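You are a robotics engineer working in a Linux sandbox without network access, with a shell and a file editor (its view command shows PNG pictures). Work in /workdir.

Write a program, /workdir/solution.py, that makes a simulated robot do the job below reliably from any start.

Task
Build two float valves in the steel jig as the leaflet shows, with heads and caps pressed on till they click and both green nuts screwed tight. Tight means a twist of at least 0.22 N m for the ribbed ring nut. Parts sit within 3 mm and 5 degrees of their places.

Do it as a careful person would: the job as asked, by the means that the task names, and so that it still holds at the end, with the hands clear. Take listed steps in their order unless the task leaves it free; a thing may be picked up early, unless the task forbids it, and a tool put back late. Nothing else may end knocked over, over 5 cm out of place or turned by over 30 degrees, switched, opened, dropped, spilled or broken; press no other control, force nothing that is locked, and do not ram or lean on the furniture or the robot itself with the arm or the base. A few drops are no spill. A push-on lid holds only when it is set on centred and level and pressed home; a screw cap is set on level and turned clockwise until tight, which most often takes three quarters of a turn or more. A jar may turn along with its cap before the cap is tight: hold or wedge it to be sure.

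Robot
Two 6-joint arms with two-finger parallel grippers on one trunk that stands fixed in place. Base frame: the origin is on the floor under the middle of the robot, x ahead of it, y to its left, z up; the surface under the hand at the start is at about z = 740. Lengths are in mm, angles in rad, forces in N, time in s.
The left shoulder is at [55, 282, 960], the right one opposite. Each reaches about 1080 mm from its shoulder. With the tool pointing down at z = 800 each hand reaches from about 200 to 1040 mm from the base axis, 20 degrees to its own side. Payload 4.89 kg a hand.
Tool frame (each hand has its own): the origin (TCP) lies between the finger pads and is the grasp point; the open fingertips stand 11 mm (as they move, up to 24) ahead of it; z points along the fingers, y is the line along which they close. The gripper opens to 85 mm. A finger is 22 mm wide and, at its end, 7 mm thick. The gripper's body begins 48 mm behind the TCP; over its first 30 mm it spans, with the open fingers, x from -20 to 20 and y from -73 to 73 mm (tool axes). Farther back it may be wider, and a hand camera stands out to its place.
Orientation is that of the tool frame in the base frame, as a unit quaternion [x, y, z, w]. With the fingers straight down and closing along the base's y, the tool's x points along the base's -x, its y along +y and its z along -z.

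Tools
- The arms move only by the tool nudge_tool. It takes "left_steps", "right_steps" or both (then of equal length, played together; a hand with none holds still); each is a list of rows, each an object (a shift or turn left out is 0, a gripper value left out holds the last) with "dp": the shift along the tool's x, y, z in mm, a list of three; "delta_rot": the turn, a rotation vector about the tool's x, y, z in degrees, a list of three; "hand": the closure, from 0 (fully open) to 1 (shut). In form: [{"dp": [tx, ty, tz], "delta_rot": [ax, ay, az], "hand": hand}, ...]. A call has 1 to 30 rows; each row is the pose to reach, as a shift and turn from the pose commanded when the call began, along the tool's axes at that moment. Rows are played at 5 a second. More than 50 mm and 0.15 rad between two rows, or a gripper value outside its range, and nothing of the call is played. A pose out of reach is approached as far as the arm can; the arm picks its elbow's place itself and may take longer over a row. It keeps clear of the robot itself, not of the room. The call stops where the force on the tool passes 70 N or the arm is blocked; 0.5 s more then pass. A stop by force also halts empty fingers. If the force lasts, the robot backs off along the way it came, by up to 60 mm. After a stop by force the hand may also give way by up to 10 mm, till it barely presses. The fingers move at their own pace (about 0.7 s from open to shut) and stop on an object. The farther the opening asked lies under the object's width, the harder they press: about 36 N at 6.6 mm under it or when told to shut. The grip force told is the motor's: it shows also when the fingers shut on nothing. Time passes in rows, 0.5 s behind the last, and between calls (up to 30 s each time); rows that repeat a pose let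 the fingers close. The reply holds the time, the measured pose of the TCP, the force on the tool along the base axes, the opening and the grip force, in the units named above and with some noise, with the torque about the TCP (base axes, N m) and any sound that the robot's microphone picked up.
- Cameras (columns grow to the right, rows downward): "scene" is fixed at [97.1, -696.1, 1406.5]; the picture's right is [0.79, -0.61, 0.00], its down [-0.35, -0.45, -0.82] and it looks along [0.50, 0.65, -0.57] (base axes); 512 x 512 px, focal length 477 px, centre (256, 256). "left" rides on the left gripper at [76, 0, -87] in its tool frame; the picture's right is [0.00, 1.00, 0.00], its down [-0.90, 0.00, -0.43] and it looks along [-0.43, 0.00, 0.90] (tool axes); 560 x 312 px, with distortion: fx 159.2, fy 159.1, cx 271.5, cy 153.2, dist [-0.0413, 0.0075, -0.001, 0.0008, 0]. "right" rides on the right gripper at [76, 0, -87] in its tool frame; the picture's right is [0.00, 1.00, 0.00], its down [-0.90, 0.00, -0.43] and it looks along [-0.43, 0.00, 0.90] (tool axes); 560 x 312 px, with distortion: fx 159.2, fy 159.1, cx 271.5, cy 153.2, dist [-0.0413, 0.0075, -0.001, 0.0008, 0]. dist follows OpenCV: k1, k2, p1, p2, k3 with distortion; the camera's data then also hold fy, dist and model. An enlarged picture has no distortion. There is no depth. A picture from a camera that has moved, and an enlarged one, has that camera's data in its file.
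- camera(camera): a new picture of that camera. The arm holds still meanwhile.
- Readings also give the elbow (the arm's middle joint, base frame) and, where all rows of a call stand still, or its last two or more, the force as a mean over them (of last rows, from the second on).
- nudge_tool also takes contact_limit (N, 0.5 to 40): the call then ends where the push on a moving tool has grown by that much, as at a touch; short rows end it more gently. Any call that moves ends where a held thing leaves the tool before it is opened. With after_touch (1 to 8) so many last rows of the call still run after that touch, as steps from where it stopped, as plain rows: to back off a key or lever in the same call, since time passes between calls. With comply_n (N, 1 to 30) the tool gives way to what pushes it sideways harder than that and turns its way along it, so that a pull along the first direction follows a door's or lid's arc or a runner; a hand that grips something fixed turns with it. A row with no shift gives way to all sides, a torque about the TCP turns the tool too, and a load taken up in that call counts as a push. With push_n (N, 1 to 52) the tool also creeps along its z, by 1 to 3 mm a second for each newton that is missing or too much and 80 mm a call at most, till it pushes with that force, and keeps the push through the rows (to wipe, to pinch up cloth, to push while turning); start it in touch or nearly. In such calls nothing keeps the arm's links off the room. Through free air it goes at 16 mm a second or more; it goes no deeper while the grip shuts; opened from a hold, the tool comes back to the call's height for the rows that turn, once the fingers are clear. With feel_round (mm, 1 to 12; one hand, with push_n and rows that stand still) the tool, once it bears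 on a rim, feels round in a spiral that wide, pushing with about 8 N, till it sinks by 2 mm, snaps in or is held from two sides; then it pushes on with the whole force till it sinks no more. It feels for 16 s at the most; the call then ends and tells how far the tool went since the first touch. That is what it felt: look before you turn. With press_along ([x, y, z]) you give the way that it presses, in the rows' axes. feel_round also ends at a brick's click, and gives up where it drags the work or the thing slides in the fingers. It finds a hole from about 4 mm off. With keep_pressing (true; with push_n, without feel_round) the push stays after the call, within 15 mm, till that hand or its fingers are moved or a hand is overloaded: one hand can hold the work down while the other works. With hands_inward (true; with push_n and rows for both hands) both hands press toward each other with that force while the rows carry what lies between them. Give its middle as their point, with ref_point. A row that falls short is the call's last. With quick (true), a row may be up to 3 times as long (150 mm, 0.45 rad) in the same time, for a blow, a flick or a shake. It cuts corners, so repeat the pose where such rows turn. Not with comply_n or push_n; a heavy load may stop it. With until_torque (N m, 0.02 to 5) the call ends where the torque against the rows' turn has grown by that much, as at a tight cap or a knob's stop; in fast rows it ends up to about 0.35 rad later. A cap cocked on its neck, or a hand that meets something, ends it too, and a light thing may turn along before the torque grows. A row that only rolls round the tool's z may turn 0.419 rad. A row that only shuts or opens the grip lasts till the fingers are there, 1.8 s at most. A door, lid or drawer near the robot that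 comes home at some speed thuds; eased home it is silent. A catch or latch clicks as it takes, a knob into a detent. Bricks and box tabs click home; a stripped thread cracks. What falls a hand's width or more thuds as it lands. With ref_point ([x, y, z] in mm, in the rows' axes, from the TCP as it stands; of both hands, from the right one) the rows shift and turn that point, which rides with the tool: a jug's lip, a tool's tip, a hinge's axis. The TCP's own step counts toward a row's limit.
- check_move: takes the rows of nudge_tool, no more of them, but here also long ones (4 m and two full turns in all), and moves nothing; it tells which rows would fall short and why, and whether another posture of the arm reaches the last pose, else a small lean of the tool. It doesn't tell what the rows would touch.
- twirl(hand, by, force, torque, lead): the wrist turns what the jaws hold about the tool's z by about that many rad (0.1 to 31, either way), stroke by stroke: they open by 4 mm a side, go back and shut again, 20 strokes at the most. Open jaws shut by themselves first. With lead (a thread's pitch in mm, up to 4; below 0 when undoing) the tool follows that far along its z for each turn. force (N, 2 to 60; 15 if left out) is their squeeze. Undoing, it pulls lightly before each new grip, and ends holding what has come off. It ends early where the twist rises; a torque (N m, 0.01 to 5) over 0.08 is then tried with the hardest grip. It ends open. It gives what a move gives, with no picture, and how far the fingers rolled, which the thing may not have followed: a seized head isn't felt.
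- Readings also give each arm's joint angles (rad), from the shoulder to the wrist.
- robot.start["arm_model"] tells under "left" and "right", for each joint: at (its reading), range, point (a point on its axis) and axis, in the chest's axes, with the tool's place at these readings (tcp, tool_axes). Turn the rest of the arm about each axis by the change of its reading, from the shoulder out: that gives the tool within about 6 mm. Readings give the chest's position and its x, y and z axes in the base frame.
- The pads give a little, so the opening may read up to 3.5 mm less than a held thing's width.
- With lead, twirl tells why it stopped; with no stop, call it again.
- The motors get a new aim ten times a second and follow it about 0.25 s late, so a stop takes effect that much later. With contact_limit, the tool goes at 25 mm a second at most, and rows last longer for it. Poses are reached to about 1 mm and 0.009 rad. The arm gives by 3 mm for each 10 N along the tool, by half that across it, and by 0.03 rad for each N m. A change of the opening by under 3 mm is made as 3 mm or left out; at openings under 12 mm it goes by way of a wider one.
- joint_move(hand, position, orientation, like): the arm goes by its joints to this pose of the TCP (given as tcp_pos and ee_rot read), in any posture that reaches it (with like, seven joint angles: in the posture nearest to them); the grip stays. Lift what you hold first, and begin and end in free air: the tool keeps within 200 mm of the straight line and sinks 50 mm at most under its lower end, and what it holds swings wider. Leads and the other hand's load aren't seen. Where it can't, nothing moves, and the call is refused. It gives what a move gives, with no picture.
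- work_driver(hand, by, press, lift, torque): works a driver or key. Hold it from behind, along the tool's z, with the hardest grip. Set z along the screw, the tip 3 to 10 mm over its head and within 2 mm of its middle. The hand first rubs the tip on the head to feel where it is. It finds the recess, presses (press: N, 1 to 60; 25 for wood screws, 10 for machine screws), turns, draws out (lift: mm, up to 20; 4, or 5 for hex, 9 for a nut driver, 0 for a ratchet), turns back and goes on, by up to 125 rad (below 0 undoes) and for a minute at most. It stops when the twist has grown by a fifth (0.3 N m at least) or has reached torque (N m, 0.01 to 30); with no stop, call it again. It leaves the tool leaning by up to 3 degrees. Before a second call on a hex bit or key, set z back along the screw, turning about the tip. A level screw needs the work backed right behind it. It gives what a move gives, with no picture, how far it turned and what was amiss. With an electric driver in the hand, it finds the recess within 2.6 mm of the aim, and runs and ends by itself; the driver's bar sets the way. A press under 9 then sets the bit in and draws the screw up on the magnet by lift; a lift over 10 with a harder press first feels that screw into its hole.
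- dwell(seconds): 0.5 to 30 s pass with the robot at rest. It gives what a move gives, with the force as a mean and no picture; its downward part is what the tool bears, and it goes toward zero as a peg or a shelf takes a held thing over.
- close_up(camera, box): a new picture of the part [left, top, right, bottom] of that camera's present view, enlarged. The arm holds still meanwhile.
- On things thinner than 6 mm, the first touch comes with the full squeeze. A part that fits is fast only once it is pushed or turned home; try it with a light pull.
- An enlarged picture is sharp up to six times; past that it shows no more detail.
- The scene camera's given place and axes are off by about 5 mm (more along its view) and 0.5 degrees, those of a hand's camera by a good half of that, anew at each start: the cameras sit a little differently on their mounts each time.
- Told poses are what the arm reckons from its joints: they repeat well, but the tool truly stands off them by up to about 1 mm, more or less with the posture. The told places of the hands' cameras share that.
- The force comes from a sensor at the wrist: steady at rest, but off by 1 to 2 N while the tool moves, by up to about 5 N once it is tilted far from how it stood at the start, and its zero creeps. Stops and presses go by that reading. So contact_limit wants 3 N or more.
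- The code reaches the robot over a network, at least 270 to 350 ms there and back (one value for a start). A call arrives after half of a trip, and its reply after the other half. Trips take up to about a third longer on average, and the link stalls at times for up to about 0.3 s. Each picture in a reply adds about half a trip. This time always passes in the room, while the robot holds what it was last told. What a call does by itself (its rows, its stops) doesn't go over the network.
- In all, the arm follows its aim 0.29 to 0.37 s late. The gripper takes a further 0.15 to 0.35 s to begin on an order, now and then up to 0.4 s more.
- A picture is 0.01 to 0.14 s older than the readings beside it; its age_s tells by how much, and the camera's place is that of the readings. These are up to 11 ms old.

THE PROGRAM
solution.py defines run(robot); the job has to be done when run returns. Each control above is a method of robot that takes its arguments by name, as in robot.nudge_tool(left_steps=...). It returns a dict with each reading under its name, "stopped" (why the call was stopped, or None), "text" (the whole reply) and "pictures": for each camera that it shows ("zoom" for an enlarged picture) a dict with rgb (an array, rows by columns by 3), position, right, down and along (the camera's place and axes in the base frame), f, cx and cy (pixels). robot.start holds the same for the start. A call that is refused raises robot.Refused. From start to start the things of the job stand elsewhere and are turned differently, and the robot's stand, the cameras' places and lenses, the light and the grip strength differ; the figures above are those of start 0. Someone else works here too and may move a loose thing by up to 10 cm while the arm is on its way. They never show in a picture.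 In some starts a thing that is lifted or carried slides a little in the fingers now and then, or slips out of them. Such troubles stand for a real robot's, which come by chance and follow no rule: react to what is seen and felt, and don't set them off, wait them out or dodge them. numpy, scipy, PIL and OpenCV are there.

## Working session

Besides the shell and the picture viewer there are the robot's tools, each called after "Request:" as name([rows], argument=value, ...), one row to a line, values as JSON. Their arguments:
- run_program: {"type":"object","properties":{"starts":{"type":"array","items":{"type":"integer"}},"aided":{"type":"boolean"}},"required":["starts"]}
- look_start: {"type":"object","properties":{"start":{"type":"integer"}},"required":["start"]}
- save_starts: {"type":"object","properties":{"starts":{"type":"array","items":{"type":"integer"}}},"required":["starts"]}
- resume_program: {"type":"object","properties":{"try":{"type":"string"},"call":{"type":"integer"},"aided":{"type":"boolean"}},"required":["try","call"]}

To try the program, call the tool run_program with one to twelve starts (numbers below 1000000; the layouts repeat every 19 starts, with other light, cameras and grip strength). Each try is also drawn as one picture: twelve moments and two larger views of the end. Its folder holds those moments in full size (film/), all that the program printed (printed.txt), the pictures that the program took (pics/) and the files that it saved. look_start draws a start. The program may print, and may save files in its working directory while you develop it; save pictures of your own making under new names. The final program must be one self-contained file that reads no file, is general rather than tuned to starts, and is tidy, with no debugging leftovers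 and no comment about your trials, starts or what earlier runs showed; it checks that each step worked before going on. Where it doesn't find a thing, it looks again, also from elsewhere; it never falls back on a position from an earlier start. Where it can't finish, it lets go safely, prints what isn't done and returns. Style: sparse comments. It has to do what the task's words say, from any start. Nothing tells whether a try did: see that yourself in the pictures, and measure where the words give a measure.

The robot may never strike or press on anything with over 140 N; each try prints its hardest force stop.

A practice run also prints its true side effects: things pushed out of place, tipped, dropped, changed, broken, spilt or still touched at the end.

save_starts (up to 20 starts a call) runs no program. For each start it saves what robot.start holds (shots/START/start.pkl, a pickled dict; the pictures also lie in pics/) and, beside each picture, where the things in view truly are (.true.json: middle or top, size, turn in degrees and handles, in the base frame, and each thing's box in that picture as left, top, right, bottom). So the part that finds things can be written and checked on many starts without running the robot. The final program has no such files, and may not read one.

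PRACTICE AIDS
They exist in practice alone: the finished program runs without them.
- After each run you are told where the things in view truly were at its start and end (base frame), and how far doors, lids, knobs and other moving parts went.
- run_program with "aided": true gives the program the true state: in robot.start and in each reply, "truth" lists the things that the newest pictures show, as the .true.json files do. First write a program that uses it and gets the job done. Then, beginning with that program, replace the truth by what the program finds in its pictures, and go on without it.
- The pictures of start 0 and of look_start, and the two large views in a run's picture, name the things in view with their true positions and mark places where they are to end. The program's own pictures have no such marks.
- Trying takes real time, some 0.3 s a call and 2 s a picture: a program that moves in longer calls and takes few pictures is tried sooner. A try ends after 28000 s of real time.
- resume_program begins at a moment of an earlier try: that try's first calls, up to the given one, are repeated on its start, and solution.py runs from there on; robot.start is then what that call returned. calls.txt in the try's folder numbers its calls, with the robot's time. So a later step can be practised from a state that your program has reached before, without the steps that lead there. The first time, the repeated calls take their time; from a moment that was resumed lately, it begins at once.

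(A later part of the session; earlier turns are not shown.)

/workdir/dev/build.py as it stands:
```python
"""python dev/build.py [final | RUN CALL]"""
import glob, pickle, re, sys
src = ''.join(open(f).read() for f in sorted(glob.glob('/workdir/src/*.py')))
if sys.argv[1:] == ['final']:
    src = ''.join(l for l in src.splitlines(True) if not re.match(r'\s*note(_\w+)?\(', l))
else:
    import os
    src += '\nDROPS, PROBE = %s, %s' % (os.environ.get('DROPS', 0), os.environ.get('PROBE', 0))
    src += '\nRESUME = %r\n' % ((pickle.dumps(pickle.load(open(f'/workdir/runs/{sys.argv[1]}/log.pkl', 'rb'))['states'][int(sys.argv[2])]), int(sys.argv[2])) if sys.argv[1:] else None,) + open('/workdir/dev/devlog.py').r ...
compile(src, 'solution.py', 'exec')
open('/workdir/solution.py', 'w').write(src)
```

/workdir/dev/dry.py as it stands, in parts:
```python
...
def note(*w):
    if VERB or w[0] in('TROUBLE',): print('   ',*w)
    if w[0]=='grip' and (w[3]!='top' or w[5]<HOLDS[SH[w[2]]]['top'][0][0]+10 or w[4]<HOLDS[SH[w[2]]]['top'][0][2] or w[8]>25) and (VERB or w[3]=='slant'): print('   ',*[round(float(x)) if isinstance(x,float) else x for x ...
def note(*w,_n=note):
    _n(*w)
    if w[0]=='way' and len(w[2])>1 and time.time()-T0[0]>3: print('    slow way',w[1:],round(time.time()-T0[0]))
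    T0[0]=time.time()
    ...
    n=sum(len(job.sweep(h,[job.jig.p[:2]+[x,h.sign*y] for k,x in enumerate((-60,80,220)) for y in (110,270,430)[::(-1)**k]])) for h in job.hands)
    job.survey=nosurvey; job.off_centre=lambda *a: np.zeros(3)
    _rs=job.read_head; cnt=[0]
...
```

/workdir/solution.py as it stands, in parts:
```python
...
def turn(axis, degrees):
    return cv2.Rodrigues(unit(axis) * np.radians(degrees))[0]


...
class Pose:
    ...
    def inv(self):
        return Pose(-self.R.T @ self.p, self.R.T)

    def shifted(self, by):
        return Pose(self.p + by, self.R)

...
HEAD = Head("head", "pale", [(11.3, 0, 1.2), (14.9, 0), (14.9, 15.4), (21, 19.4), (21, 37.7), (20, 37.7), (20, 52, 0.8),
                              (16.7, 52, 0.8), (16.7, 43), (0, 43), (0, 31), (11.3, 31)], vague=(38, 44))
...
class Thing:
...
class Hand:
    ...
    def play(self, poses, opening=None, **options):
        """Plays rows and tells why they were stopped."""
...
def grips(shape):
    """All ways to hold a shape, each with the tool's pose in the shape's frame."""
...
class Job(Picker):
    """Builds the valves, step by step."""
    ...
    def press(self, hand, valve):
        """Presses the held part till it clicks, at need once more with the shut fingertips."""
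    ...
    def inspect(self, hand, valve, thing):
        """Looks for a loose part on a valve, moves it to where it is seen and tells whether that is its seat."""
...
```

Request:
resume_program(try="049_start111", call=622)

```text
start 111: the program ran to its end; ended at 1017 s after 107 calls; force stops 0; side effects: none; picture: runs/060_start111/film.png
truly, at the start (base frame, mm): riser tube middle [803.0, 290.0, 831.0], turned 53.0 degrees; height collar middle [696.0, 160.0, 758.0], turned 90.0 degrees; float guard middle [723.0, 223.0, 764.0], turned 83.0 degrees; ring float middle [803.0, 88.0, 771.0], turned 2.0 degrees; inlet filter middle [594.0, 70.0, 768.0], turned 120.0 degrees; rubber diaphragm middle [509.0, 148.0, 747.0], turned 63.0 degrees; pilot insert middle [644.0, 213.0, 759.0], turned -102.0 degrees; riser tube middle [611.0, -476.0, 831.0], turned 131.0 degrees; height collar middle [680.0, -360.0, 758.0], turned -90.0 degrees; float guard middle [782.0, -350.0, 764.0], turned 32.0 degrees; ring float middle [796.0, -455.0, 771.0], turned 137.0 degrees; inlet filter middle [518.0, -308.0, 748.0], turned -112.0 degrees; rubber diaphragm middle [544.0, -462.0, 751.0], turned -104.0 degrees; pilot insert middle [595.0, -334.0, 759.0], turned -90.0 degrees; spout head middle [665.0, 78.0, 763.0], turned 140.0 degrees; ribbed ring nut middle [685.0, 312.0, 754.0], turned 40.0 degrees
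truly, at the end (base frame, mm): riser tube middle [660.0, -30.0, 842.0], turned 87.0 degrees; height collar middle [660.0, -30.0, 818.0], turned 80.0 degrees; float guard middle [660.0, -30.0, 848.0], turned 83.0 degrees; ring float middle [659.0, -30.0, 859.0], turned 4.0 degrees; inlet filter middle [660.0, -30.0, 917.0], turned 33.0 degrees; rubber diaphragm middle [509.0, 148.0, 747.0], turned 63.0 degrees; pilot insert middle [644.0, 213.0, 759.0], turned -102.0 degrees; riser tube middle [660.0, -150.0, 842.0], turned 148.0 degrees; float guard middle [660.0, -150.0, 848.0], turned 45.0 degrees; ring float middle [661.0, -149.0, 859.0], turned 134.0 degrees; inlet filter middle [660.0, -149.0, 917.0], turned 106.0 degrees; rubber diaphragm middle [544.0, -462.0, 751.0], turned -104.0 degrees; pilot insert middle [595.0, -334.0, 759.0], turned -90.0 degrees; spout head middle [665.0, 78.0, 763.0], turned 140.0 degrees; ribbed ring nut middle [685.0, 312.0, 754.0], turned 40.0 degrees; dust cap middle [647.0, 157.0, 754.0], turned 37.0 degrees
The left valve isn't done: it lacks the filter; it lacks the head; it lacks the diaphragm; it lacks the insert; it lacks the nut; it lacks the cap.
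The right valve isn't done: it lacks the filter; it lacks the head; it lacks the diaphragm; it lacks the insert; it lacks the nut; it lacks the cap.
```

```bash
cd /workdir && cut -c1-70 runs/060_start111/log.txt | grep -v "way\|fit"
```

```text
[625 856s] off centre [-71.2  -5.1] 0.75 0.67
[634 872s]    land [-18.8  -9.9   0. ] [ 0.5 -0.4  0. ]
[635 874s]    land [ -8.8  -9.9 -40. ] [-0.1 -0.3  0.2]
[636 876s] let go left [659.1 -29.  955.4] 12.4 [ 0.1 -0.1  0.1]
[640 880s] off centre [-8.3 22.4] 0.73 0.68
[646 885s] inspect filter left [0.2 0.2 0.1] 0.76 free [ 0.  -0.1  0.5
[651 893s] off centre [-43.9   1.2] 0.72 0.76
[660 909s]    land [-86.1 -32.4 -20. ] [-0.7 -0.1  0.8]
[661 911s]    land [ 13.9  37.6 -10. ] [-0.2  0.1  0.6]
[662 912s]    land [23.9 27.6  0. ] [ 0.2 -0.2  0.7]
[663 914s]    land [-26.1 -62.4 -10. ] [0.1 0.3 0.6]
[664 916s]    land [  3.9 -32.4  50. ] [-0.1  0.   0.8]
[665 918s]    land [ 13.9 -32.4  30. ] [-0.2  0.   1. ]
[666 919s]    land [ 13.9 -32.4  40. ] [-0.1 -0.3  0.7]
[667 921s]    land [ 53.9 -22.4   0. ] [-0.5  0.1  0.9]
[668 923s]    land [ 33.9 -22.4 -20. ] [0.  0.1 0.9]
[669 924s]    land [-26.1  57.6 -40. ] [-0.4 -0.2  1.2]
[670 926s]    land [-16.1  47.6 -20. ] [0.1 0.2 0.9]
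[671 928s]    land [  3.9  47.6 -10. ] [-0.3  0.3  1.1]
[672 930s]    land [ 23.9  37.6 -20. ] [-0.5  0.2  1.1]
[673 931s]    land [ 33.9  37.6 -10. ] [ 0.  -0.3  1.4]
[674 933s]    land [-36.1  -2.4   0. ] [-0.4  0.   1.1]
[675 935s] let go right [ 659.3 -148.6  955.3] 13.3 [-0.6  0.3  1. ]
[679 939s] off centre [24.  51.4] 0.73 0.8
[685 951s]    land [ 26.  -11.4 -60. ] [ 0.  -0.3  1.1]
[686 952s]    land [ 16.  -21.4 -20. ] [ 0.2 -0.2  0.4]
[687 954s]    land [ 26.  -21.4 -30. ] [ 0.  -0.4  1.1]
[688 956s]    land [-44.   68.6  20. ] [-0.3  0.5  1.2]
[689 958s]    land [ 36.  -51.4  10. ] [-0.2  0.2  0.9]
[690 959s]    land [-44.   78.6  20. ] [-0.4  0.1  1.1]
[691 961s]    land [-74.   -1.4   0. ] [-0.5  0.3  0.8]
[692 963s]    land [-44.   -1.4 -10. ] [-0.2 -0.3  1.2]
[693 964s]    land [ 16.  -81.4 -20. ] [0.  0.3 1. ]
[694 966s]    land [-4.  68.6  0. ] [-0.2 -0.2  0.5]
[695 968s]    land [-54.  -11.4  10. ] [0.2 0.4 0.7]
[696 970s]    land [ 86.  -31.4  20. ] [-0.1  0.4  0.9]
[697 971s]    land [36.   8.6 40. ] [-0.2 -0.2  0.9]
[698 973s]    land [-34.  -61.4  20. ] [ 0.  -0.2  0.7]
[699 975s]    land [ 16.  -11.4 -10. ] [0.1 0.2 1.1]
[700 976s] let go right [ 658.8 -149.   954.8] 13.6 [-0.2  0.4  1.1]
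[704 981s] off centre [-45.5 -20.4] 0.67 0.78
[713 997s]    land [-44.5 -29.6 -10. ] [-0.4  0.   0.7]
[714 998s]    land [ 55.5   0.4 -40. ] [-0.2  0.1  1. ]
[715 1000s]    land [ 55.5   0.4 -20. ] [0.2 0.3 0.3]
[716 1002s]    land [ 35.5  -9.6 -60. ] [-0.3  0.3  1.1]
[717 1004s]    land [-54.5  50.4  60. ] [-0.1  0.6  0.8]
[718 1006s]    land [  5.5   0.4 -20. ] [-0.5  0.1  1.1]
[719 1007s] let go right [ 659.5 -148.9  954.7] 13.6 [-0.3  0.   0.9]
[723 1012s] off centre [-8.5 11.7] 0.71 0.76
[729 1017s] inspect filter right [ 0.6 -0.3  0.1] 0.77 free [-0.1  0. 
[729 1017s] STATE
[729 1017s] END cpu 2.31 real 73.47 MB 108
```

```bash
cd /workdir && cat > /tmp/exp.py <<'EOF'

def _build(self):
    valve = self.valves[0]; hand = self.hands[0]
    self.hands[1].aim = self.hands[1].pose; self.hands[1].held = None
    hand.grip = grips(HEAD)[0]
    self.loose = [t for t in self.loose if t.shape is not HEAD]
    hand.held = Thing(HEAD, hand.pose.inv() @ Pose([659.3, -29.5, 910.7], turn(Z, -90))); hand.width = hand.opening
    start = Pose([659.3, -29.9, 974.6], hand.pose.R)
    hand.aim = start.shifted(-Z * 13.5)
    hand.play([start.shifted(-Z * 3.6)] * 2)
    thing = hand.load
    note('clicked', self.press(hand, valve))
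    self.loose.append(thing)
    self.inspect(hand, valve, thing)
Job.build = _build
Job.clear_away = lambda self: None
EOF
python dev/build.py 049_start111 645 && cat /tmp/exp.py >> solution.py; sed -i "s/job.off_centre=lambda \*a: np.zeros(3)/_sf=job.see_filter; offs=iter([0.8,0.1]*9); job.see_filter=lambda h,v,_sf=_sf: (lambda s,m: (s,s.middle+X*next(offs)))(*_sf(h,v))/" dev/dry.py; cat dev/dryn.sh
```

```text
cd /workdir; export OMP_NUM_THREADS=1 OPENBLAS_NUM_THREADS=1; python dev/dry.py $(seq $1 2 $2) > /tmp/o1 2>&1 & python dev/dry.py $(seq $(($1+1)) 2 $2) > /tmp/o2 2>&1; wait
cat /tmp/o1 /tmp/o2 | awk '/^layout/{h=$2" "$3; next} /views/{n++; c=$4>c?$4:c; next} {print h, $0} END{print n " done; max cpu " c}' | sed 's/array//g; s/  */ /g' | uniq -c | cut -c1-220
```

Request:
resume_program(try="049_start111", call=727)

```text
start 111: the program ran to its end; ended at 1122 s after 91 calls; force stops 0; side effects: none; picture: runs/061_start111/film.png
truly, at the start (base frame, mm): riser tube middle [803.0, 290.0, 831.0], turned 53.0 degrees; height collar middle [696.0, 160.0, 758.0], turned 90.0 degrees; float guard middle [723.0, 223.0, 764.0], turned 83.0 degrees; ring float middle [803.0, 88.0, 771.0], turned 2.0 degrees; inlet filter middle [594.0, 70.0, 768.0], turned 120.0 degrees; rubber diaphragm middle [509.0, 148.0, 747.0], turned 63.0 degrees; pilot insert middle [644.0, 213.0, 759.0], turned -102.0 degrees; riser tube middle [611.0, -476.0, 831.0], turned 131.0 degrees; height collar middle [680.0, -360.0, 758.0], turned -90.0 degrees; float guard middle [782.0, -350.0, 764.0], turned 32.0 degrees; ring float middle [796.0, -455.0, 771.0], turned 137.0 degrees; inlet filter middle [518.0, -308.0, 748.0], turned -112.0 degrees;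 rubber diaphragm middle [544.0, -462.0, 751.0], turned -104.0 degrees; pilot insert middle [595.0, -334.0, 759.0], turned -90.0 degrees; spout head middle [665.0, 78.0, 763.0], turned 140.0 degrees; ribbed ring nut middle [685.0, 312.0, 754.0], turned 40.0 degrees
truly, at the end (base frame, mm): riser tube middle [660.0, -30.0, 842.0], turned 87.0 degrees; height collar middle [660.0, -30.0, 818.0], turned 80.0 degrees; float guard middle [660.0, -30.0, 848.0], turned 83.0 degrees; ring float middle [659.0, -30.0, 859.0], turned 4.0 degrees; rubber diaphragm middle [509.0, 148.0, 747.0], turned 63.0 degrees; pilot insert middle [644.0, 213.0, 759.0], turned -102.0 degrees; riser tube middle [660.0, -150.0, 842.0], turned 148.0 degrees; height collar middle [660.0, -149.0, 818.0], turned -54.0 degrees; float guard middle [660.0, -150.0, 848.0], turned 45.0 degrees; ring float middle [661.0, -149.0, 859.0], turned 134.0 degrees; inlet filter middle [660.0, -150.0, 917.0], turned 111.0 degrees; rubber diaphragm middle [544.0, -462.0, 751.0], turned -104.0 degrees; pilot insert middle [595.0, -334.0, 759.0], turned -90.0 degrees; spout head middle [665.0, 78.0, 763.0], turned 140.0 degrees; ribbed ring nut middle [685.0, 312.0, 754.0], turned 40.0 degrees; dust cap middle [647.0, 157.0, 754.0], turned 37.0 degrees
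The left valve isn't done: it lacks the head; it lacks the diaphragm; it lacks the insert; it lacks the nut; it lacks the cap.
The right valve isn't done: it lacks the head; it lacks the diaphragm; it lacks the insert; it lacks the nut; it lacks the cap.
```

```bash
cd /workdir && cut -c1-110 runs/061_start111/log.txt | grep -v "way\|fit" | grep -B1 "try\|snap\|inspect\|click" | grep -v '^--'
```

```text
[646 1004s]    try 24
[656 1017s]    press 13.5 [659.1 -29.9 970.9] [-0.4  2.8 25.3]
[657 1018s]    try 15
[664 1028s]    press 9.0 [660.7 -34.9 971.2] [-0.6  1.8 18.6]
[665 1029s]    try 15
[672 1038s]    press 9.0 [663.5 -31.7 970.9] [-0.8  1.2 17.8]
[673 1040s]    try 15
[680 1049s]    press 9.0 [662.7 -28.9 970.6] [-1.9  0.3 18.1]
[681 1050s]    try 15
[688 1060s]    press 9.0 [660.6 -26.1 970.5] [-0.2 -0.7 17. ]
[689 1061s]    try 15
[696 1071s]    press 9.0 [657.5 -25.4 970.8] [ 1.  -1.  16.7]
[697 1072s]    try 15
[703 1080s]    press 7.5 [654.7 -28.5 971.3] [ 1.1  0.3 15.6]
[704 1081s]    try 15
[711 1090s]    press 9.0 [654.  -31.8 971.3] [ 1.9 -0.2 17.4]
[712 1092s]    try 15
[719 1101s]    press 9.0 [657.1 -35.  971.3] [ 0.9  1.5 17.5]
[720 1103s]    try 29
[725 1109s]    press 6.0 [659.  -30.2 971.1] [ 0.2  0.8 10.4]
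[726 1110s]     reply left [658.3 -30.1 970.1] F [ 1.3  1.  12.4] open 40.8  snap
[729 1115s] let go left [658.4 -30.1 970.2] 13.6 [ 0.1 -0.2  0.5]
[730 1117s] clicked True
[736 1121s] inspect head left [0.6 0.3 0.1] 0.64 free [-0.4 -0.   0.4] 2.11 0.69
```

```bash
cd /workdir && python dev/build.py && grep -n "^DROPS" solution.py && bash dev/dryn.sh 0 18
```

```text
2077:DROPS, PROBE = 0, 0
      1 3 3 slow way ('left', [([581., 120., 923.]), ([581., 120., 923.]), ([485., -90., 960.])]) 39
      1 5 5 slow way ('left', [([705., 161., 997.]), ([535., -40., 997.]), ([535., -40., 960.])]) 8
      1 7 7 grip right diaphragm slant 5 24 [ 559.66 -236.72 778.36] 90 2
      1 9 9 grip right diaphragm slant 5 24 [ 576.09 -270.74 776.94] -34 23
      1 19 done; max cpu 67
```

Request:
run_program(starts=[119,120,121,122,123,124,125,126,127,128,129,130])

```text
start 119: the program ran to its end; ended at 1894 s after 1173 calls; force stops 0; side effects: none; picture: runs/062_start119/film.png
truly, at the start (base frame, mm): riser tube middle [800.0, 398.0, 831.0], turned -147.0 degrees; height collar middle [654.0, 301.0, 758.0], turned 104.0 degrees; float guard middle [768.0, 288.0, 764.0], turned -90.0 degrees; ring float middle [803.0, 192.0, 771.0], turned -72.0 degrees; inlet filter middle [522.0, 222.0, 748.0], turned -78.0 degrees; rubber diaphragm middle [590.0, 436.0, 747.0], turned 66.0 degrees; pilot insert middle [595.0, 316.0, 759.0], turned -90.0 degrees; riser tube middle [807.0, -174.0, 831.0], turned -3.0 degrees; height collar middle [681.0, -215.0, 758.0], turned 0.0 degrees; float guard middle [821.0, -267.0, 762.0], turned 37.0 degrees; ring float middle [802.0, -378.0, 771.0], turned 74.0 degrees; inlet filter middle [629.0, -416.0, 748.0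], turned -176.0 degrees; rubber diaphragm middle [595.0, -172.0, 759.0], turned -90.0 degrees; pilot insert middle [595.0, -234.0, 759.0], turned -90.0 degrees; spout head middle [666.0, 151.0, 765.0], turned 90.0 degrees; ribbed ring nut middle [656.0, 380.0, 754.0], turned -16.0 degrees
truly, at the end (base frame, mm): riser tube middle [660.0, 70.0, 842.0], turned -146.0 degrees; height collar middle [660.0, 71.0, 818.0], turned 104.0 degrees; float guard middle [659.0, 71.0, 848.0], turned -90.0 degrees; ring float middle [660.0, 71.0, 859.0], turned -69.0 degrees; inlet filter middle [660.0, -50.0, 917.0], turned 94.0 degrees; rubber diaphragm middle [661.0, 71.0, 959.0], turned 68.0 degrees; pilot insert middle [661.0, 70.0, 969.0], turned -87.0 degrees; riser tube middle [660.0, -50.0, 842.0], turned 29.0 degrees; height collar middle [659.0, -50.0, 818.0], turned -7.0 degrees; float guard middle [660.0, -50.0, 848.0], turned 38.0 degrees; ring float middle [659.0, -49.0, 859.0], turned 74.0 degrees; rubber diaphragm middle [661.0, -51.0, 959.0], turned -94.0 degrees; pilot insert middle [661.0, -51.0, 969.0], turned -89.0 degrees; spout head middle [660.0, 63.0, 935.0], turned -90.0 degrees; ribbed ring nut middle [661.0, 70.0, 960.0], turned -27.0 degrees; dust cap middle [661.0, 71.0, 979.0], turned 45.0 degrees
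The left valve has all its parts.
The right valve has all its parts.

start 120: the program ran to its end; ended at 1779 s after 1177 calls; force stops 0; side effects: none; picture: runs/062_start120/film.png
truly, at the start (base frame, mm): riser tube middle [760.0, 444.0, 757.0], turned 162.0 degrees; height collar middle [628.0, 203.0, 758.0], turned -120.0 degrees; float guard middle [718.0, 188.0, 764.0], turned -90.0 degrees; ring float middle [720.0, 72.0, 771.0], turned -118.0 degrees; inlet filter middle [491.0, 108.0, 762.0], turned -149.0 degrees; rubber diaphragm middle [491.0, 285.0, 751.0], turned 63.0 degrees; pilot insert middle [561.0, 237.0, 759.0], turned 134.0 degrees; riser tube middle [750.0, -284.0, 831.0], turned -84.0 degrees; height collar middle [630.0, -360.0, 758.0], turned -90.0 degrees; float guard middle [718.0, -362.0, 764.0], turned -90.0 degrees; ring float middle [702.0, -480.0, 771.0], turned 90.0 degrees; inlet filter middle [502.0, -400.0, 768.0], turned -127.0 degrees; rubber diaphragm middle [545.0, -272.0, 759.0], turned -90.0 degrees; pilot insert middle [545.0, -334.0, 759.0], turned -90.0 degrees; spout head middle [630.0, 106.0, 772.0], turned -90.0 degrees; ribbed ring nut middle [630.0, 270.0, 754.0], turned -90.0 degrees
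truly, at the end (base frame, mm): riser tube middle [609.0, -150.0, 842.0], turned 150.0 degrees; height collar middle [610.0, -30.0, 818.0], turned -142.0 degrees; float guard middle [611.0, -31.0, 848.0], turned -87.0 degrees; ring float middle [611.0, -30.0, 859.0], turned -114.0 degrees; inlet filter middle [610.0, -30.0, 917.0], turned -146.0 degrees; rubber diaphragm middle [610.0, -30.0, 959.0], turned 62.0 degrees; pilot insert middle [609.0, -30.0, 969.0], turned 106.0 degrees; riser tube middle [610.0, -30.0, 842.0], turned -31.0 degrees; height collar middle [610.0, -150.0, 818.0], turned -125.0 degrees; float guard middle [609.0, -150.0, 848.0], turned -88.0 degrees; ring float middle [609.0, -150.0, 859.0], turned 89.0 degrees; inlet filter middle [610.0, -150.0, 917.0], turned -125.0 degrees; rubber diaphragm middle [610.0, -150.0, 959.0], turned -89.0 degrees; pilot insert middle [611.0, -151.0, 969.0], turned -90.0 degrees; spout head middle [610.0, -37.0, 935.0], turned -89.0 degrees; ribbed ring nut middle [610.0, -30.0, 960.0], turned -97.0 degrees
The left valve has all its parts.
The right valve has all its parts.

start 121: the program ran to its end; ended at 1955 s after 1293 calls; force stops 0; side effects: none; picture: runs/062_start121/film.png
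truly, at the start (base frame, mm): riser tube middle [757.0, 292.0, 831.0], turned -19.0 degrees; height collar middle [630.0, 190.0, 758.0], turned -90.0 degrees; float guard middle [772.0, 193.0, 762.0], turned -59.0 degrees; ring float middle [705.0, 85.0, 771.0], turned -119.0 degrees; inlet filter middle [541.0, 21.0, 748.0], turned -15.0 degrees; rubber diaphragm middle [462.0, 279.0, 747.0], turned 7.0 degrees; pilot insert middle [545.0, 216.0, 759.0], turned -90.0 degrees; riser tube middle [709.0, -252.0, 831.0], turned -175.0 degrees; height collar middle [644.0, -354.0, 758.0], turned -92.0 degrees; float guard middle [716.0, -354.0, 764.0], turned -106.0 degrees; ring float middle [767.0, -494.0, 769.0], turned 17.0 degrees; inlet filter middle [491.0, -432.0, 762.0], turned 149.0 degrees; rubber diaphragm middle [560.0, -240.0, 756.0], turned 69.0 degrees; pilot insert middle [559.0, -326.0, 759.0], turned -92.0 degrees; spout head middle [630.0, 106.0, 772.0], turned -90.0 degrees; ribbed ring nut middle [616.0, 313.0, 754.0], turned -37.0 degrees
truly, at the end (base frame, mm): riser tube middle [610.0, -30.0, 842.0], turned 27.0 degrees; height collar middle [610.0, -29.0, 818.0], turned -55.0 degrees; float guard middle [610.0, -29.0, 848.0], turned -59.0 degrees; ring float middle [611.0, -29.0, 859.0], turned -118.0 degrees; inlet filter middle [611.0, -30.0, 917.0], turned 46.0 degrees; rubber diaphragm middle [611.0, -30.0, 959.0], turned 12.0 degrees; pilot insert middle [610.0, -30.0, 970.0], turned -87.0 degrees; riser tube middle [610.0, -150.0, 842.0], turned -150.0 degrees; height collar middle [610.0, -149.0, 818.0], turned -120.0 degrees; float guard middle [610.0, -149.0, 848.0], turned -103.0 degrees; ring float middle [609.0, -150.0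, 859.0], turned 19.0 degrees; rubber diaphragm middle [611.0, -150.0, 959.0], turned 47.0 degrees; pilot insert middle [611.0, -150.0, 970.0], turned -91.0 degrees; spout head middle [610.0, -37.0, 935.0], turned -90.0 degrees; ribbed ring nut middle [610.0, -30.0, 960.0], turned -141.0 degrees; dust cap middle [610.0, -30.0, 979.0], turned 67.0 degrees
The left valve has all its parts.
The right valve has all its parts.

start 122: the program ran to its end; ended at 1730 s after 1118 calls; force stops 0; side effects: none; picture: runs/062_start122/film.png
truly, at the start (base frame, mm): riser tube middle [768.0, 326.0, 825.0], turned 33.0 degrees; height collar middle [680.0, 190.0, 758.0], turned -90.0 degrees; float guard middle [799.0, 188.0, 764.0], turned -56.0 degrees; ring float middle [808.0, 51.0, 769.0], turned 70.0 degrees; inlet filter middle [701.0, 35.0, 756.0], turned 174.0 degrees; rubber diaphragm middle [568.0, 350.0, 747.0], turned 160.0 degrees; pilot insert middle [595.0, 216.0, 759.0], turned -90.0 degrees; riser tube middle [729.0, -252.0, 831.0], turned 145.0 degrees; height collar middle [680.0, -360.0, 758.0], turned -90.0 degrees; float guard middle [771.0, -342.0, 764.0], turned 22.0 degrees; ring float middle [748.0, -446.0, 771.0], turned 165.0 degrees; inlet filter middle [556.0, -456.0, 768.0], turned -83.0 degrees; rubber diaphragm middle [566.0, -247.0, 753.0], turned 138.0 degrees; pilot insert middle [595.0, -334.0, 759.0], turned -90.0 degrees; spout head middle [680.0, 106.0, 772.0], turned -90.0 degrees; ribbed ring nut middle [672.0, 315.0, 753.0], turned -166.0 degrees
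truly, at the end (base frame, mm): riser tube middle [660.0, -30.0, 842.0], turned 32.0 degrees; height collar middle [660.0, -29.0, 818.0], turned -123.0 degrees; float guard middle [659.0, -30.0, 848.0], turned -52.0 degrees; ring float middle [660.0, -30.0, 859.0], turned 73.0 degrees; inlet filter middle [661.0, -30.0, 917.0], turned -137.0 degrees; rubber diaphragm middle [660.0, -30.0, 959.0], turned 157.0 degrees; pilot insert middle [660.0, -30.0, 969.0], turned -90.0 degrees; riser tube middle [660.0, -149.0, 842.0], turned 152.0 degrees; height collar middle [660.0, -150.0, 818.0], turned -122.0 degrees; float guard middle [661.0, -150.0, 848.0], turned 56.0 degrees; ring float middle [661.0, -150.0, 859.0], turned 172.0 degrees; rubber diaphragm middle [660.0, -149.0, 959.0], turned 148.0 degrees; pilot insert middle [660.0, -149.0, 970.0], turned -91.0 degrees; spout head middle [660.0, -37.0, 935.0], turned -91.0 degrees; ribbed ring nut middle [660.0, -30.0, 960.0], turned -92.0 degrees; dust cap middle [660.0, -30.0, 979.0], turned -92.0 degrees
The left valve has all its parts.
The right valve has all its parts.

start 123: the program ran to its end; ended at 1917 s after 1158 calls; force stops 0; side effects: none; picture: runs/062_start123/film.png
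truly, at the start (base frame, mm): riser tube middle [827.0, 160.0, 757.0], turned -128.0 degrees; height collar middle [644.0, 196.0, 758.0], turned 103.0 degrees; float guard middle [724.0, 182.0, 764.0], turned -90.0 degrees; ring float middle [739.0, 66.0, 771.0], turned -133.0 degrees; inlet filter middle [564.0, 67.0, 768.0], turned -43.0 degrees; rubber diaphragm middle [506.0, 340.0, 747.0], turned 40.0 degrees; pilot insert middle [577.0, 208.0, 759.0], turned 173.0 degrees; riser tube middle [718.0, -277.0, 833.0], turned -90.0 degrees; height collar middle [600.0, -358.0, 758.0], turned -74.0 degrees; float guard middle [694.0, -370.0, 764.0], turned -171.0 degrees; ring float middle [775.0, -445.0, 769.0], turned -1.0 degrees; inlet filter middle [504.0, -451.0, 768.0], turned 11.0 degrees; rubber diaphragm middle [569.0, -278.0, 756.0], turned -158.0 degrees; pilot insert middle [545.0, -334.0, 759.0], turned -90.0 degrees; spout head middle [635.0, 100.0, 772.0], turned -90.0 degrees; ribbed ring nut middle [624.0, 309.0, 753.0], turned 59.0 degrees
truly, at the end (base frame, mm): riser tube middle [610.0, -30.0, 842.0], turned -154.0 degrees; height collar middle [610.0, -30.0, 818.0], turned 99.0 degrees; float guard middle [610.0, -30.0, 848.0], turned -83.0 degrees; ring float middle [610.0, -30.0, 859.0], turned 170.0 degrees; inlet filter middle [611.0, -30.0, 917.0], turned 14.0 degrees; rubber diaphragm middle [610.0, -30.0, 959.0], turned 42.0 degrees; pilot insert middle [610.0, -30.0, 970.0], turned 171.0 degrees; riser tube middle [610.0, -150.0, 842.0], turned -88.0 degrees; height collar middle [609.0, -151.0, 818.0], turned -79.0 degrees; float guard middle [610.0, -151.0, 848.0], turned -173.0 degrees; ring float middle [609.0, -151.0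, 859.0], turned 0.0 degrees; inlet filter middle [610.0, -150.0, 917.0], turned 12.0 degrees; rubber diaphragm middle [610.0, -150.0, 959.0], turned -146.0 degrees; pilot insert middle [610.0, -150.0, 970.0], turned -88.0 degrees; spout head middle [610.0, -37.0, 935.0], turned -90.0 degrees; ribbed ring nut middle [610.0, -30.0, 960.0], turned -41.0 degrees
The left valve has all its parts.
The right valve has all its parts.

start 124: the program ran to its end; ended at 1921 s after 1252 calls; force stops 0; side effects: none; picture: runs/062_start124/film.png
truly, at the start (base frame, mm): riser tube middle [891.0, 329.0, 757.0], turned -88.0 degrees; height collar middle [604.0, 226.0, 758.0], turned -132.0 degrees; float guard middle [718.0, 238.0, 764.0], turned -90.0 degrees; ring float middle [771.0, 152.0, 769.0], turned 93.0 degrees; inlet filter middle [653.0, 102.0, 762.0], turned -2.0 degrees; rubber diaphragm middle [544.0, 364.0, 752.0], turned 55.0 degrees; pilot insert middle [545.0, 266.0, 759.0], turned -90.0 degrees; riser tube middle [701.0, -199.0, 831.0], turned -49.0 degrees; height collar middle [630.0, -310.0, 758.0], turned -90.0 degrees; float guard middle [493.0, -394.0, 763.0], turned -104.0 degrees; ring float middle [771.0, -439.0, 769.0], turned 41.0 degrees; inlet filter middle [572.0, -399.0, 768.0], turned -90.0 degrees; rubber diaphragm middle [513.0, -195.0, 753.0], turned 103.0 degrees; pilot insert middle [545.0, -284.0, 759.0], turned -90.0 degrees; spout head middle [582.0, 114.0, 762.0], turned -107.0 degrees; ribbed ring nut middle [626.0, 341.0, 754.0], turned -124.0 degrees
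truly, at the end (base frame, mm): riser tube middle [610.0, 20.0, 842.0], turned -146.0 degrees; height collar middle [610.0, 20.0, 818.0], turned -123.0 degrees; float guard middle [610.0, 20.0, 848.0], turned -84.0 degrees; ring float middle [609.0, 20.0, 859.0], turned 96.0 degrees; inlet filter middle [610.0, 20.0, 917.0], turned -12.0 degrees; rubber diaphragm middle [610.0, 19.0, 959.0], turned 146.0 degrees; pilot insert middle [610.0, 19.0, 970.0], turned -89.0 degrees; riser tube middle [610.0, -100.0, 842.0], turned -27.0 degrees; height collar middle [609.0, -100.0, 818.0], turned -122.0 degrees; float guard middle [610.0, -99.0, 848.0], turned -98.0 degrees; ring float middle [609.0, -99.0, 859.0], turned 25.0 degrees; inlet filter middle [609.0, -100.0, 917.0], turned -105.0 degrees; rubber diaphragm middle [609.0, -100.0, 959.0], turned 106.0 degrees; pilot insert middle [609.0, -101.0, 970.0], turned -103.0 degrees; spout head middle [610.0, 13.0, 935.0], turned -91.0 degrees; ribbed ring nut middle [610.0, 20.0, 960.0], turned -128.0 degrees
The left valve has all its parts.
The right valve has all its parts.

start 125: the program ran to its end; ended at 1826 s after 1141 calls; force stops 0; side effects: none; picture: runs/062_start125/film.png
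truly, at the start (base frame, mm): riser tube middle [781.0, 371.0, 833.0], turned -91.0 degrees; height collar middle [706.0, 269.0, 758.0], turned 4.0 degrees; float guard middle [779.0, 286.0, 764.0], turned -91.0 degrees; ring float middle [775.0, 189.0, 771.0], turned 144.0 degrees; inlet filter middle [621.0, 201.0, 770.0], turned 43.0 degrees; rubber diaphragm middle [507.0, 293.0, 747.0], turned -167.0 degrees; pilot insert middle [607.0, 318.0, 759.0], turned -91.0 degrees; riser tube middle [940.0, -176.0, 757.0], turned -83.0 degrees; height collar middle [704.0, -252.0, 758.0], turned 20.0 degrees; float guard middle [786.0, -265.0, 764.0], turned -82.0 degrees; ring float middle [768.0, -350.0, 771.0], turned -90.0 degrees; inlet filter middle [574.0, -255.0, 768.0], turned -76.0 degrees; rubber diaphragm middle [608.0, -141.0, 753.0], turned -178.0 degrees; pilot insert middle [579.0, -205.0, 759.0], turned -163.0 degrees; spout head middle [689.0, 206.0, 772.0], turned -91.0 degrees; ribbed ring nut middle [679.0, 375.0, 754.0], turned 37.0 degrees
truly, at the end (base frame, mm): riser tube middle [660.0, 70.0, 842.0], turned -88.0 degrees; height collar middle [661.0, 70.0, 818.0], turned -33.0 degrees; float guard middle [661.0, 70.0, 848.0], turned -90.0 degrees; ring float middle [661.0, 71.0, 859.0], turned 147.0 degrees; inlet filter middle [661.0, 70.0, 917.0], turned 19.0 degrees; rubber diaphragm middle [661.0, 70.0, 959.0], turned -162.0 degrees; pilot insert middle [661.0, 70.0, 969.0], turned -77.0 degrees; riser tube middle [660.0, -50.0, 842.0], turned -91.0 degrees; height collar middle [661.0, -51.0, 818.0], turned 55.0 degrees; float guard middle [661.0, -51.0, 848.0], turned -91.0 degrees; ring float middle [661.0, -51.0, 859.0], turned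 -87.0 degrees; inlet filter middle [661.0, -50.0, 917.0], turned -73.0 degrees; rubber diaphragm middle [660.0, -51.0, 959.0], turned 132.0 degrees; pilot insert middle [661.0, -51.0, 970.0], turned 121.0 degrees; spout head middle [661.0, 63.0, 935.0], turned -90.0 degrees; ribbed ring nut middle [661.0, 69.0, 960.0], turned 26.0 degrees
The left valve has all its parts.
The right valve has all its parts.

start 126: the program ran to its end; ended at 2049 s after 1249 calls; force stops 0; side effects: none; picture: runs/062_start126/film.png
truly, at the start (base frame, mm): riser tube middle [681.0, 321.0, 831.0], turned 127.0 degrees; height collar middle [630.0, 240.0, 758.0], turned -90.0 degrees; float guard middle [718.0, 238.0, 764.0], turned -90.0 degrees; ring float middle [755.0, 106.0, 769.0], turned 157.0 degrees; inlet filter middle [570.0, 150.0, 768.0], turned 129.0 degrees; rubber diaphragm middle [495.0, 337.0, 752.0], turned -120.0 degrees; pilot insert middle [545.0, 266.0, 759.0], turned -90.0 degrees; riser tube middle [747.0, -173.0, 825.0], turned -148.0 degrees; height collar middle [630.0, -310.0, 758.0], turned -90.0 degrees; float guard middle [736.0, -301.0, 764.0], turned -176.0 degrees; ring float middle [738.0, -422.0, 771.0], turned 38.0 degrees; inlet filter middle [575.0, -479.0, 748.0], turned 17.0 degrees; rubber diaphragm middle [543.0, -186.0, 752.0], turned -176.0 degrees; pilot insert middle [545.0, -284.0, 759.0], turned -90.0 degrees; spout head middle [630.0, 156.0, 772.0], turned -90.0 degrees; ribbed ring nut middle [497.0, 165.0, 754.0], turned -66.0 degrees
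truly, at the end (base frame, mm): riser tube middle [610.0, 20.0, 842.0], turned 150.0 degrees; height collar middle [610.0, 19.0, 818.0], turned -126.0 degrees; float guard middle [610.0, 19.0, 848.0], turned -92.0 degrees; ring float middle [611.0, 19.0, 859.0], turned 157.0 degrees; inlet filter middle [611.0, 20.0, 917.0], turned 114.0 degrees; rubber diaphragm middle [610.0, 20.0, 959.0], turned -124.0 degrees; pilot insert middle [610.0, 20.0, 970.0], turned -75.0 degrees; riser tube middle [610.0, -100.0, 842.0], turned -148.0 degrees; height collar middle [609.0, -100.0, 818.0], turned -58.0 degrees; float guard middle [609.0, -100.0, 848.0], turned -171.0 degrees; ring float middle [610.0, -100.0, 859.0], turned 39.0 degrees; inlet filter middle [610.0, -101.0, 917.0], turned -164.0 degrees; rubber diaphragm middle [610.0, -100.0, 959.0], turned 126.0 degrees; pilot insert middle [610.0, -101.0, 970.0], turned -90.0 degrees; spout head middle [610.0, 13.0, 935.0], turned -89.0 degrees; ribbed ring nut middle [610.0, 20.0, 960.0], turned -70.0 degrees
The left valve has all its parts.
The right valve has all its parts.

start 127: the program ran to its end; ended at 1804 s after 1178 calls; force stops 0; side effects: none; picture: runs/062_start127/film.png
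truly, at the start (base frame, mm): riser tube middle [806.0, 358.0, 831.0], turned -142.0 degrees; height collar middle [696.0, 260.0, 758.0], turned 84.0 degrees; float guard middle [864.0, 235.0, 764.0], turned 162.0 degrees; ring float middle [821.0, 96.0, 769.0], turned 72.0 degrees; inlet filter middle [791.0, 224.0, 768.0], turned -6.0 degrees; rubber diaphragm middle [583.0, 292.0, 747.0], turned 111.0 degrees; pilot insert middle [645.0, 266.0, 759.0], turned -90.0 degrees; riser tube middle [824.0, -192.0, 831.0], turned 48.0 degrees; height collar middle [740.0, -292.0, 758.0], turned -175.0 degrees; float guard middle [842.0, -304.0, 764.0], turned -122.0 degrees; ring float middle [806.0, -407.0, 771.0], turned 10.0 degrees; inlet filter middle [602.0, -274.0, 768.0], turned -5.0 degrees; rubber diaphragm middle [627.0, -213.0, 759.0], turned -89.0 degrees; pilot insert middle [653.0, -274.0, 759.0], turned -25.0 degrees; spout head middle [730.0, 156.0, 772.0], turned -90.0 degrees; ribbed ring nut middle [705.0, 335.0, 754.0], turned 131.0 degrees
truly, at the end (base frame, mm): riser tube middle [710.0, 20.0, 842.0], turned -93.0 degrees; height collar middle [710.0, 20.0, 818.0], turned 81.0 degrees; float guard middle [710.0, 19.0, 848.0], turned 165.0 degrees; ring float middle [709.0, 20.0, 859.0], turned 73.0 degrees; inlet filter middle [710.0, 20.0, 917.0], turned -10.0 degrees; rubber diaphragm middle [710.0, 20.0, 959.0], turned 106.0 degrees; pilot insert middle [710.0, 20.0, 970.0], turned -93.0 degrees; riser tube middle [710.0, -100.0, 842.0], turned 88.0 degrees; height collar middle [711.0, -101.0, 818.0], turned -170.0 degrees; float guard middle [711.0, -100.0, 848.0], turned -120.0 degrees; ring float middle [710.0, -100.0, 859.0],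 turned 12.0 degrees; inlet filter middle [710.0, -100.0, 917.0], turned -11.0 degrees; rubber diaphragm middle [711.0, -100.0, 959.0], turned -89.0 degrees; pilot insert middle [710.0, -100.0, 970.0], turned -24.0 degrees; spout head middle [710.0, 13.0, 935.0], turned -90.0 degrees; ribbed ring nut middle [710.0, 20.0, 960.0], turned 116.0 degrees
The left valve has all its parts.
The right valve has all its parts.

start 128: the program ran to its end; ended at 1889 s after 1201 calls; force stops 0; side effects: none; picture: runs/062_start128/film.png
truly, at the start (base frame, mm): riser tube middle [747.0, 357.0, 831.0], turned -88.0 degrees; height collar middle [659.0, 193.0, 758.0], turned -99.0 degrees; float guard middle [745.0, 266.0, 764.0], turned 95.0 degrees; ring float middle [742.0, 173.0, 771.0], turned 54.0 degrees; inlet filter middle [524.0, 115.0, 768.0], turned -97.0 degrees; rubber diaphragm middle [569.0, 362.0, 753.0], turned -114.0 degrees; pilot insert middle [553.0, 268.0, 759.0], turned -87.0 degrees; riser tube middle [718.0, -227.0, 833.0], turned -90.0 degrees; height collar middle [630.0, -310.0, 758.0], turned -90.0 degrees; float guard middle [718.0, -312.0, 764.0], turned -90.0 degrees; ring float middle [711.0, -384.0, 771.0], turned -2.0 degrees; inlet filter middle [740.0, -183.0, 762.0], turned -179.0 degrees; rubber diaphragm middle [545.0, -222.0, 759.0], turned -90.0 degrees; pilot insert middle [572.0, -306.0, 759.0], turned 34.0 degrees; spout head middle [646.0, 133.0, 763.0], turned 178.0 degrees; ribbed ring nut middle [630.0, 346.0, 754.0], turned 97.0 degrees
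truly, at the end (base frame, mm): riser tube middle [610.0, 20.0, 842.0], turned -89.0 degrees; height collar middle [609.0, 20.0, 818.0], turned -145.0 degrees; float guard middle [610.0, 20.0, 848.0], turned 103.0 degrees; ring float middle [609.0, 19.0, 859.0], turned 57.0 degrees; inlet filter middle [610.0, 20.0, 917.0], turned -98.0 degrees; rubber diaphragm middle [610.0, 20.0, 959.0], turned -141.0 degrees; pilot insert middle [611.0, 20.0, 970.0], turned -85.0 degrees; riser tube middle [610.0, -100.0, 842.0], turned -86.0 degrees; height collar middle [610.0, -99.0, 818.0], turned -118.0 degrees; float guard middle [611.0, -100.0, 848.0], turned -118.0 degrees; ring float middle [611.0, -101.0, 859.0], turned 4.0 degrees; inlet filter middle [610.0, -100.0, 917.0], turned 169.0 degrees; rubber diaphragm middle [610.0, -101.0, 959.0], turned -88.0 degrees; pilot insert middle [611.0, -100.0, 970.0], turned 33.0 degrees; spout head middle [610.0, 13.0, 935.0], turned -90.0 degrees; ribbed ring nut middle [611.0, 20.0, 960.0], turned 89.0 degrees
The left valve has all its parts.
The right valve has all its parts.

start 129: the program ran to its end; ended at 1849 s after 1122 calls; force stops 0; side effects: none; picture: runs/062_start129/film.png
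truly, at the start (base frame, mm): riser tube middle [718.0, 273.0, 833.0], turned -90.0 degrees; height collar middle [628.0, 211.0, 758.0], turned 166.0 degrees; float guard middle [754.0, 191.0, 764.0], turned 126.0 degrees; ring float middle [718.0, 100.0, 771.0], turned -90.0 degrees; inlet filter middle [586.0, 86.0, 768.0], turned 36.0 degrees; rubber diaphragm middle [564.0, 313.0, 753.0], turned -118.0 degrees; pilot insert middle [571.0, 239.0, 759.0], turned 178.0 degrees; riser tube middle [719.0, -269.0, 833.0], turned -88.0 degrees; height collar middle [634.0, -355.0, 758.0], turned -88.0 degrees; float guard middle [523.0, -487.0, 764.0], turned 27.0 degrees; ring float middle [777.0, -439.0, 769.0], turned 59.0 degrees; inlet filter middle [492.0, -295.0, 762.0], turned 52.0 degrees; rubber diaphragm middle [546.0, -270.0, 759.0], turned -88.0 degrees; pilot insert middle [548.0, -332.0, 759.0], turned -88.0 degrees; spout head middle [647.0, 85.0, 765.0], turned 174.0 degrees; ribbed ring nut middle [630.0, 270.0, 754.0], turned -90.0 degrees
truly, at the end (base frame, mm): riser tube middle [610.0, -30.0, 842.0], turned -86.0 degrees; height collar middle [609.0, -30.0, 818.0], turned 123.0 degrees; float guard middle [610.0, -31.0, 848.0], turned 132.0 degrees; ring float middle [609.0, -30.0, 859.0], turned -88.0 degrees; inlet filter middle [610.0, -31.0, 917.0], turned 49.0 degrees; rubber diaphragm middle [610.0, -30.0, 959.0], turned -26.0 degrees; pilot insert middle [610.0, -30.0, 970.0], turned 178.0 degrees; riser tube middle [609.0, -150.0, 842.0], turned -90.0 degrees; height collar middle [609.0, -150.0, 818.0], turned -57.0 degrees; float guard middle [609.0, -149.0, 848.0], turned 18.0 degrees; ring float middle [609.0, -150.0, 859.0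], turned 59.0 degrees; inlet filter middle [610.0, -150.0, 917.0], turned 45.0 degrees; rubber diaphragm middle [609.0, -150.0, 959.0], turned -90.0 degrees; pilot insert middle [610.0, -150.0, 970.0], turned -92.0 degrees; spout head middle [610.0, -37.0, 935.0], turned -90.0 degrees; ribbed ring nut middle [610.0, -29.0, 960.0], turned -105.0 degrees
The left valve has all its parts.
The right valve has all its parts.

start 130: the program ran to its end; ended at 1888 s after 1187 calls; force stops 0; side effects: none; picture: runs/062_start130/film.png
truly, at the start (base frame, mm): riser tube middle [803.0, 290.0, 831.0], turned 53.0 degrees; height collar middle [696.0, 160.0, 758.0], turned 90.0 degrees; float guard middle [723.0, 223.0, 764.0], turned 82.0 degrees; ring float middle [803.0, 88.0, 771.0], turned 2.0 degrees; inlet filter middle [594.0, 70.0, 768.0], turned 120.0 degrees; rubber diaphragm middle [509.0, 148.0, 747.0], turned 63.0 degrees; pilot insert middle [644.0, 213.0, 759.0], turned -102.0 degrees; riser tube middle [611.0, -477.0, 831.0], turned 131.0 degrees; height collar middle [680.0, -360.0, 758.0], turned -90.0 degrees; float guard middle [782.0, -350.0, 764.0], turned 32.0 degrees; ring float middle [796.0, -455.0, 771.0], turned 137.0 degrees; inlet filter middle [518.0, -308.0, 748.0], turned -112.0 degrees; rubber diaphragm middle [543.0, -462.0, 751.0], turned -104.0 degrees; pilot insert middle [595.0, -334.0, 759.0], turned -90.0 degrees; spout head middle [665.0, 78.0, 763.0], turned 140.0 degrees; ribbed ring nut middle [685.0, 312.0, 754.0], turned 40.0 degrees
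truly, at the end (base frame, mm): riser tube middle [661.0, -30.0, 842.0], turned 89.0 degrees; height collar middle [660.0, -31.0, 818.0], turned 77.0 degrees; float guard middle [660.0, -30.0, 848.0], turned 83.0 degrees; ring float middle [659.0, -30.0, 859.0], turned 1.0 degrees; inlet filter middle [660.0, -30.0, 917.0], turned 39.0 degrees; rubber diaphragm middle [660.0, -30.0, 959.0], turned 67.0 degrees; pilot insert middle [661.0, -31.0, 970.0], turned -103.0 degrees; riser tube middle [660.0, -150.0, 842.0], turned 151.0 degrees; height collar middle [660.0, -149.0, 818.0], turned -125.0 degrees; float guard middle [660.0, -150.0, 848.0], turned 43.0 degrees; ring float middle [660.0, -150.0, 859.0], turned 141.0 degrees; inlet filter middle [661.0, -150.0, 917.0], turned 108.0 degrees; rubber diaphragm middle [660.0, -150.0, 959.0], turned -105.0 degrees; pilot insert middle [661.0, -151.0, 969.0], turned -87.0 degrees; spout head middle [661.0, -37.0, 935.0], turned -90.0 degrees; ribbed ring nut middle [661.0, -30.0, 960.0], turned -62.0 degrees
The left valve has all its parts.
The right valve has all its parts.
```

```bash
cd /workdir && cat dev/sum.sh && bash dev/sum.sh 062 | cut -c1-190 | head -70; for d in runs/062_start*; do echo -n "${d#runs/062_start}: "; grep "off centre" $d/log.txt | sed 's/.*centre \[//; s/\].*//' | awk '{printf "%.2f ", sqrt($1*$1+$2*$2)/100}'; echo " tries $(grep -c ' try ' $d/log.txt) $(grep END $d/log.txt | cut -d']' -f2)"; done
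```

```text
for d in /workdir/runs/$1_start*; do echo "== $(basename $d): $(tr '\n' ' ' < $d/printed.txt | cut -c1-200)"; grep "TROUBLE\|END\|BLOCKED\|SHORT\|Error\|thud\|crack" $d/log.txt | sed 's/array//g; s/  */ /g' | cut -c1-${W:-150}; done
== 062_start119: The left valve has all its parts. The right valve has all its parts. 
[1173 1894s] END cpu 98.42 real 1735.57 MB 275
== 062_start120: The left valve has all its parts. The right valve has all its parts. 
[1177 1778s] END cpu 95.16 real 1652.97 MB 291
== 062_start121: The left valve has all its parts. The right valve has all its parts. 
[1293 1955s] END cpu 108.8 real 1727.31 MB 267
== 062_start122: The left valve has all its parts. The right valve has all its parts. 
[1118 1730s] END cpu 91.09 real 1632.27 MB 276
== 062_start123: The left valve has all its parts. The right valve has all its parts. 
[400 600s] reply left [ 652.1 -3.7 1006.1] F [ 1.1 0.5 -0.3] open 36.4 stopped in row 7 (left hand): the held thing left the tool; the commanded pose 
[400 600s] TROUBLE the float slipped from the fingers
[1158 1917s] END cpu 93.5 real 1702.12 MB 260
== 062_start124: The left valve has all its parts. The right valve has all its parts. 
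[395 537s] TROUBLE the float has gone from its place
[1252 1920s] END cpu 100.55 real 1762.21 MB 270
== 062_start125: The left valve has all its parts. The right valve has all its parts. 
[763 1094s] TROUBLE the diaphragm has gone from its place
[1141 1825s] END cpu 89.95 real 1628.3 MB 270
== 062_start126: The left valve has all its parts. The right valve has all its parts. 
[1249 2049s] END cpu 109.3 real 1792.9 MB 293
== 062_start127: The left valve has all its parts. The right valve has all its parts. 
[542 744s] TROUBLE the filter slipped from the fingers
[1178 1804s] END cpu 91.71 real 1662.79 MB 287
== 062_start128: The left valve has all its parts. The right valve has all its parts. 
[370 524s] TROUBLE the float has gone from its place
[1201 1889s] END cpu 90.39 real 1673.9 MB 273
== 062_start129: The left valve has all its parts. The right valve has all its parts. 
[1122 1849s] END cpu 85.34 real 1656.37 MB 264
== 062_start130: The left valve has all its parts. The right valve has all its parts. 
[1187 1888s] END cpu 92.37 real 1685.86 MB 270
119: 0.24 0.84 0.13  tries 4  END cpu 98.42 real 1735.57 MB 275
120: 0.04 0.53 0.30  tries 4  END cpu 95.16 real 1652.97 MB 291
121: 0.41 0.73 0.20 0.43 0.73 0.11  tries 4  END cpu 108.8 real 1727.31 MB 267
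122: 0.22 0.73 0.28  tries 4  END cpu 91.09 real 1632.27 MB 276
123: 0.20 0.92 0.31  tries 4  END cpu 93.5 real 1702.12 MB 260
124: 0.67 0.44 0.27 0.46 0.49 0.23  tries 4  END cpu 100.55 real 1762.21 MB 270
125: 0.43 0.34 0.94 0.22  tries 4  END cpu 89.95 real 1628.3 MB 270
126: 0.34 0.37 0.45 0.48 0.22  tries 4  END cpu 109.3 real 1792.9 MB 293
127: 0.48 0.28 0.42 0.35  tries 4  END cpu 91.71 real 1662.79 MB 287
128: 0.54 0.19 0.65 0.66 0.17  tries 4  END cpu 90.39 real 1673.9 MB 273
129: 0.75 0.13 0.63 0.09  tries 4  END cpu 85.34 real 1656.37 MB 264
130: 0.68 0.51 0.34 0.49 0.04  tries 4  END cpu 92.37 real 1685.86 MB 270
```

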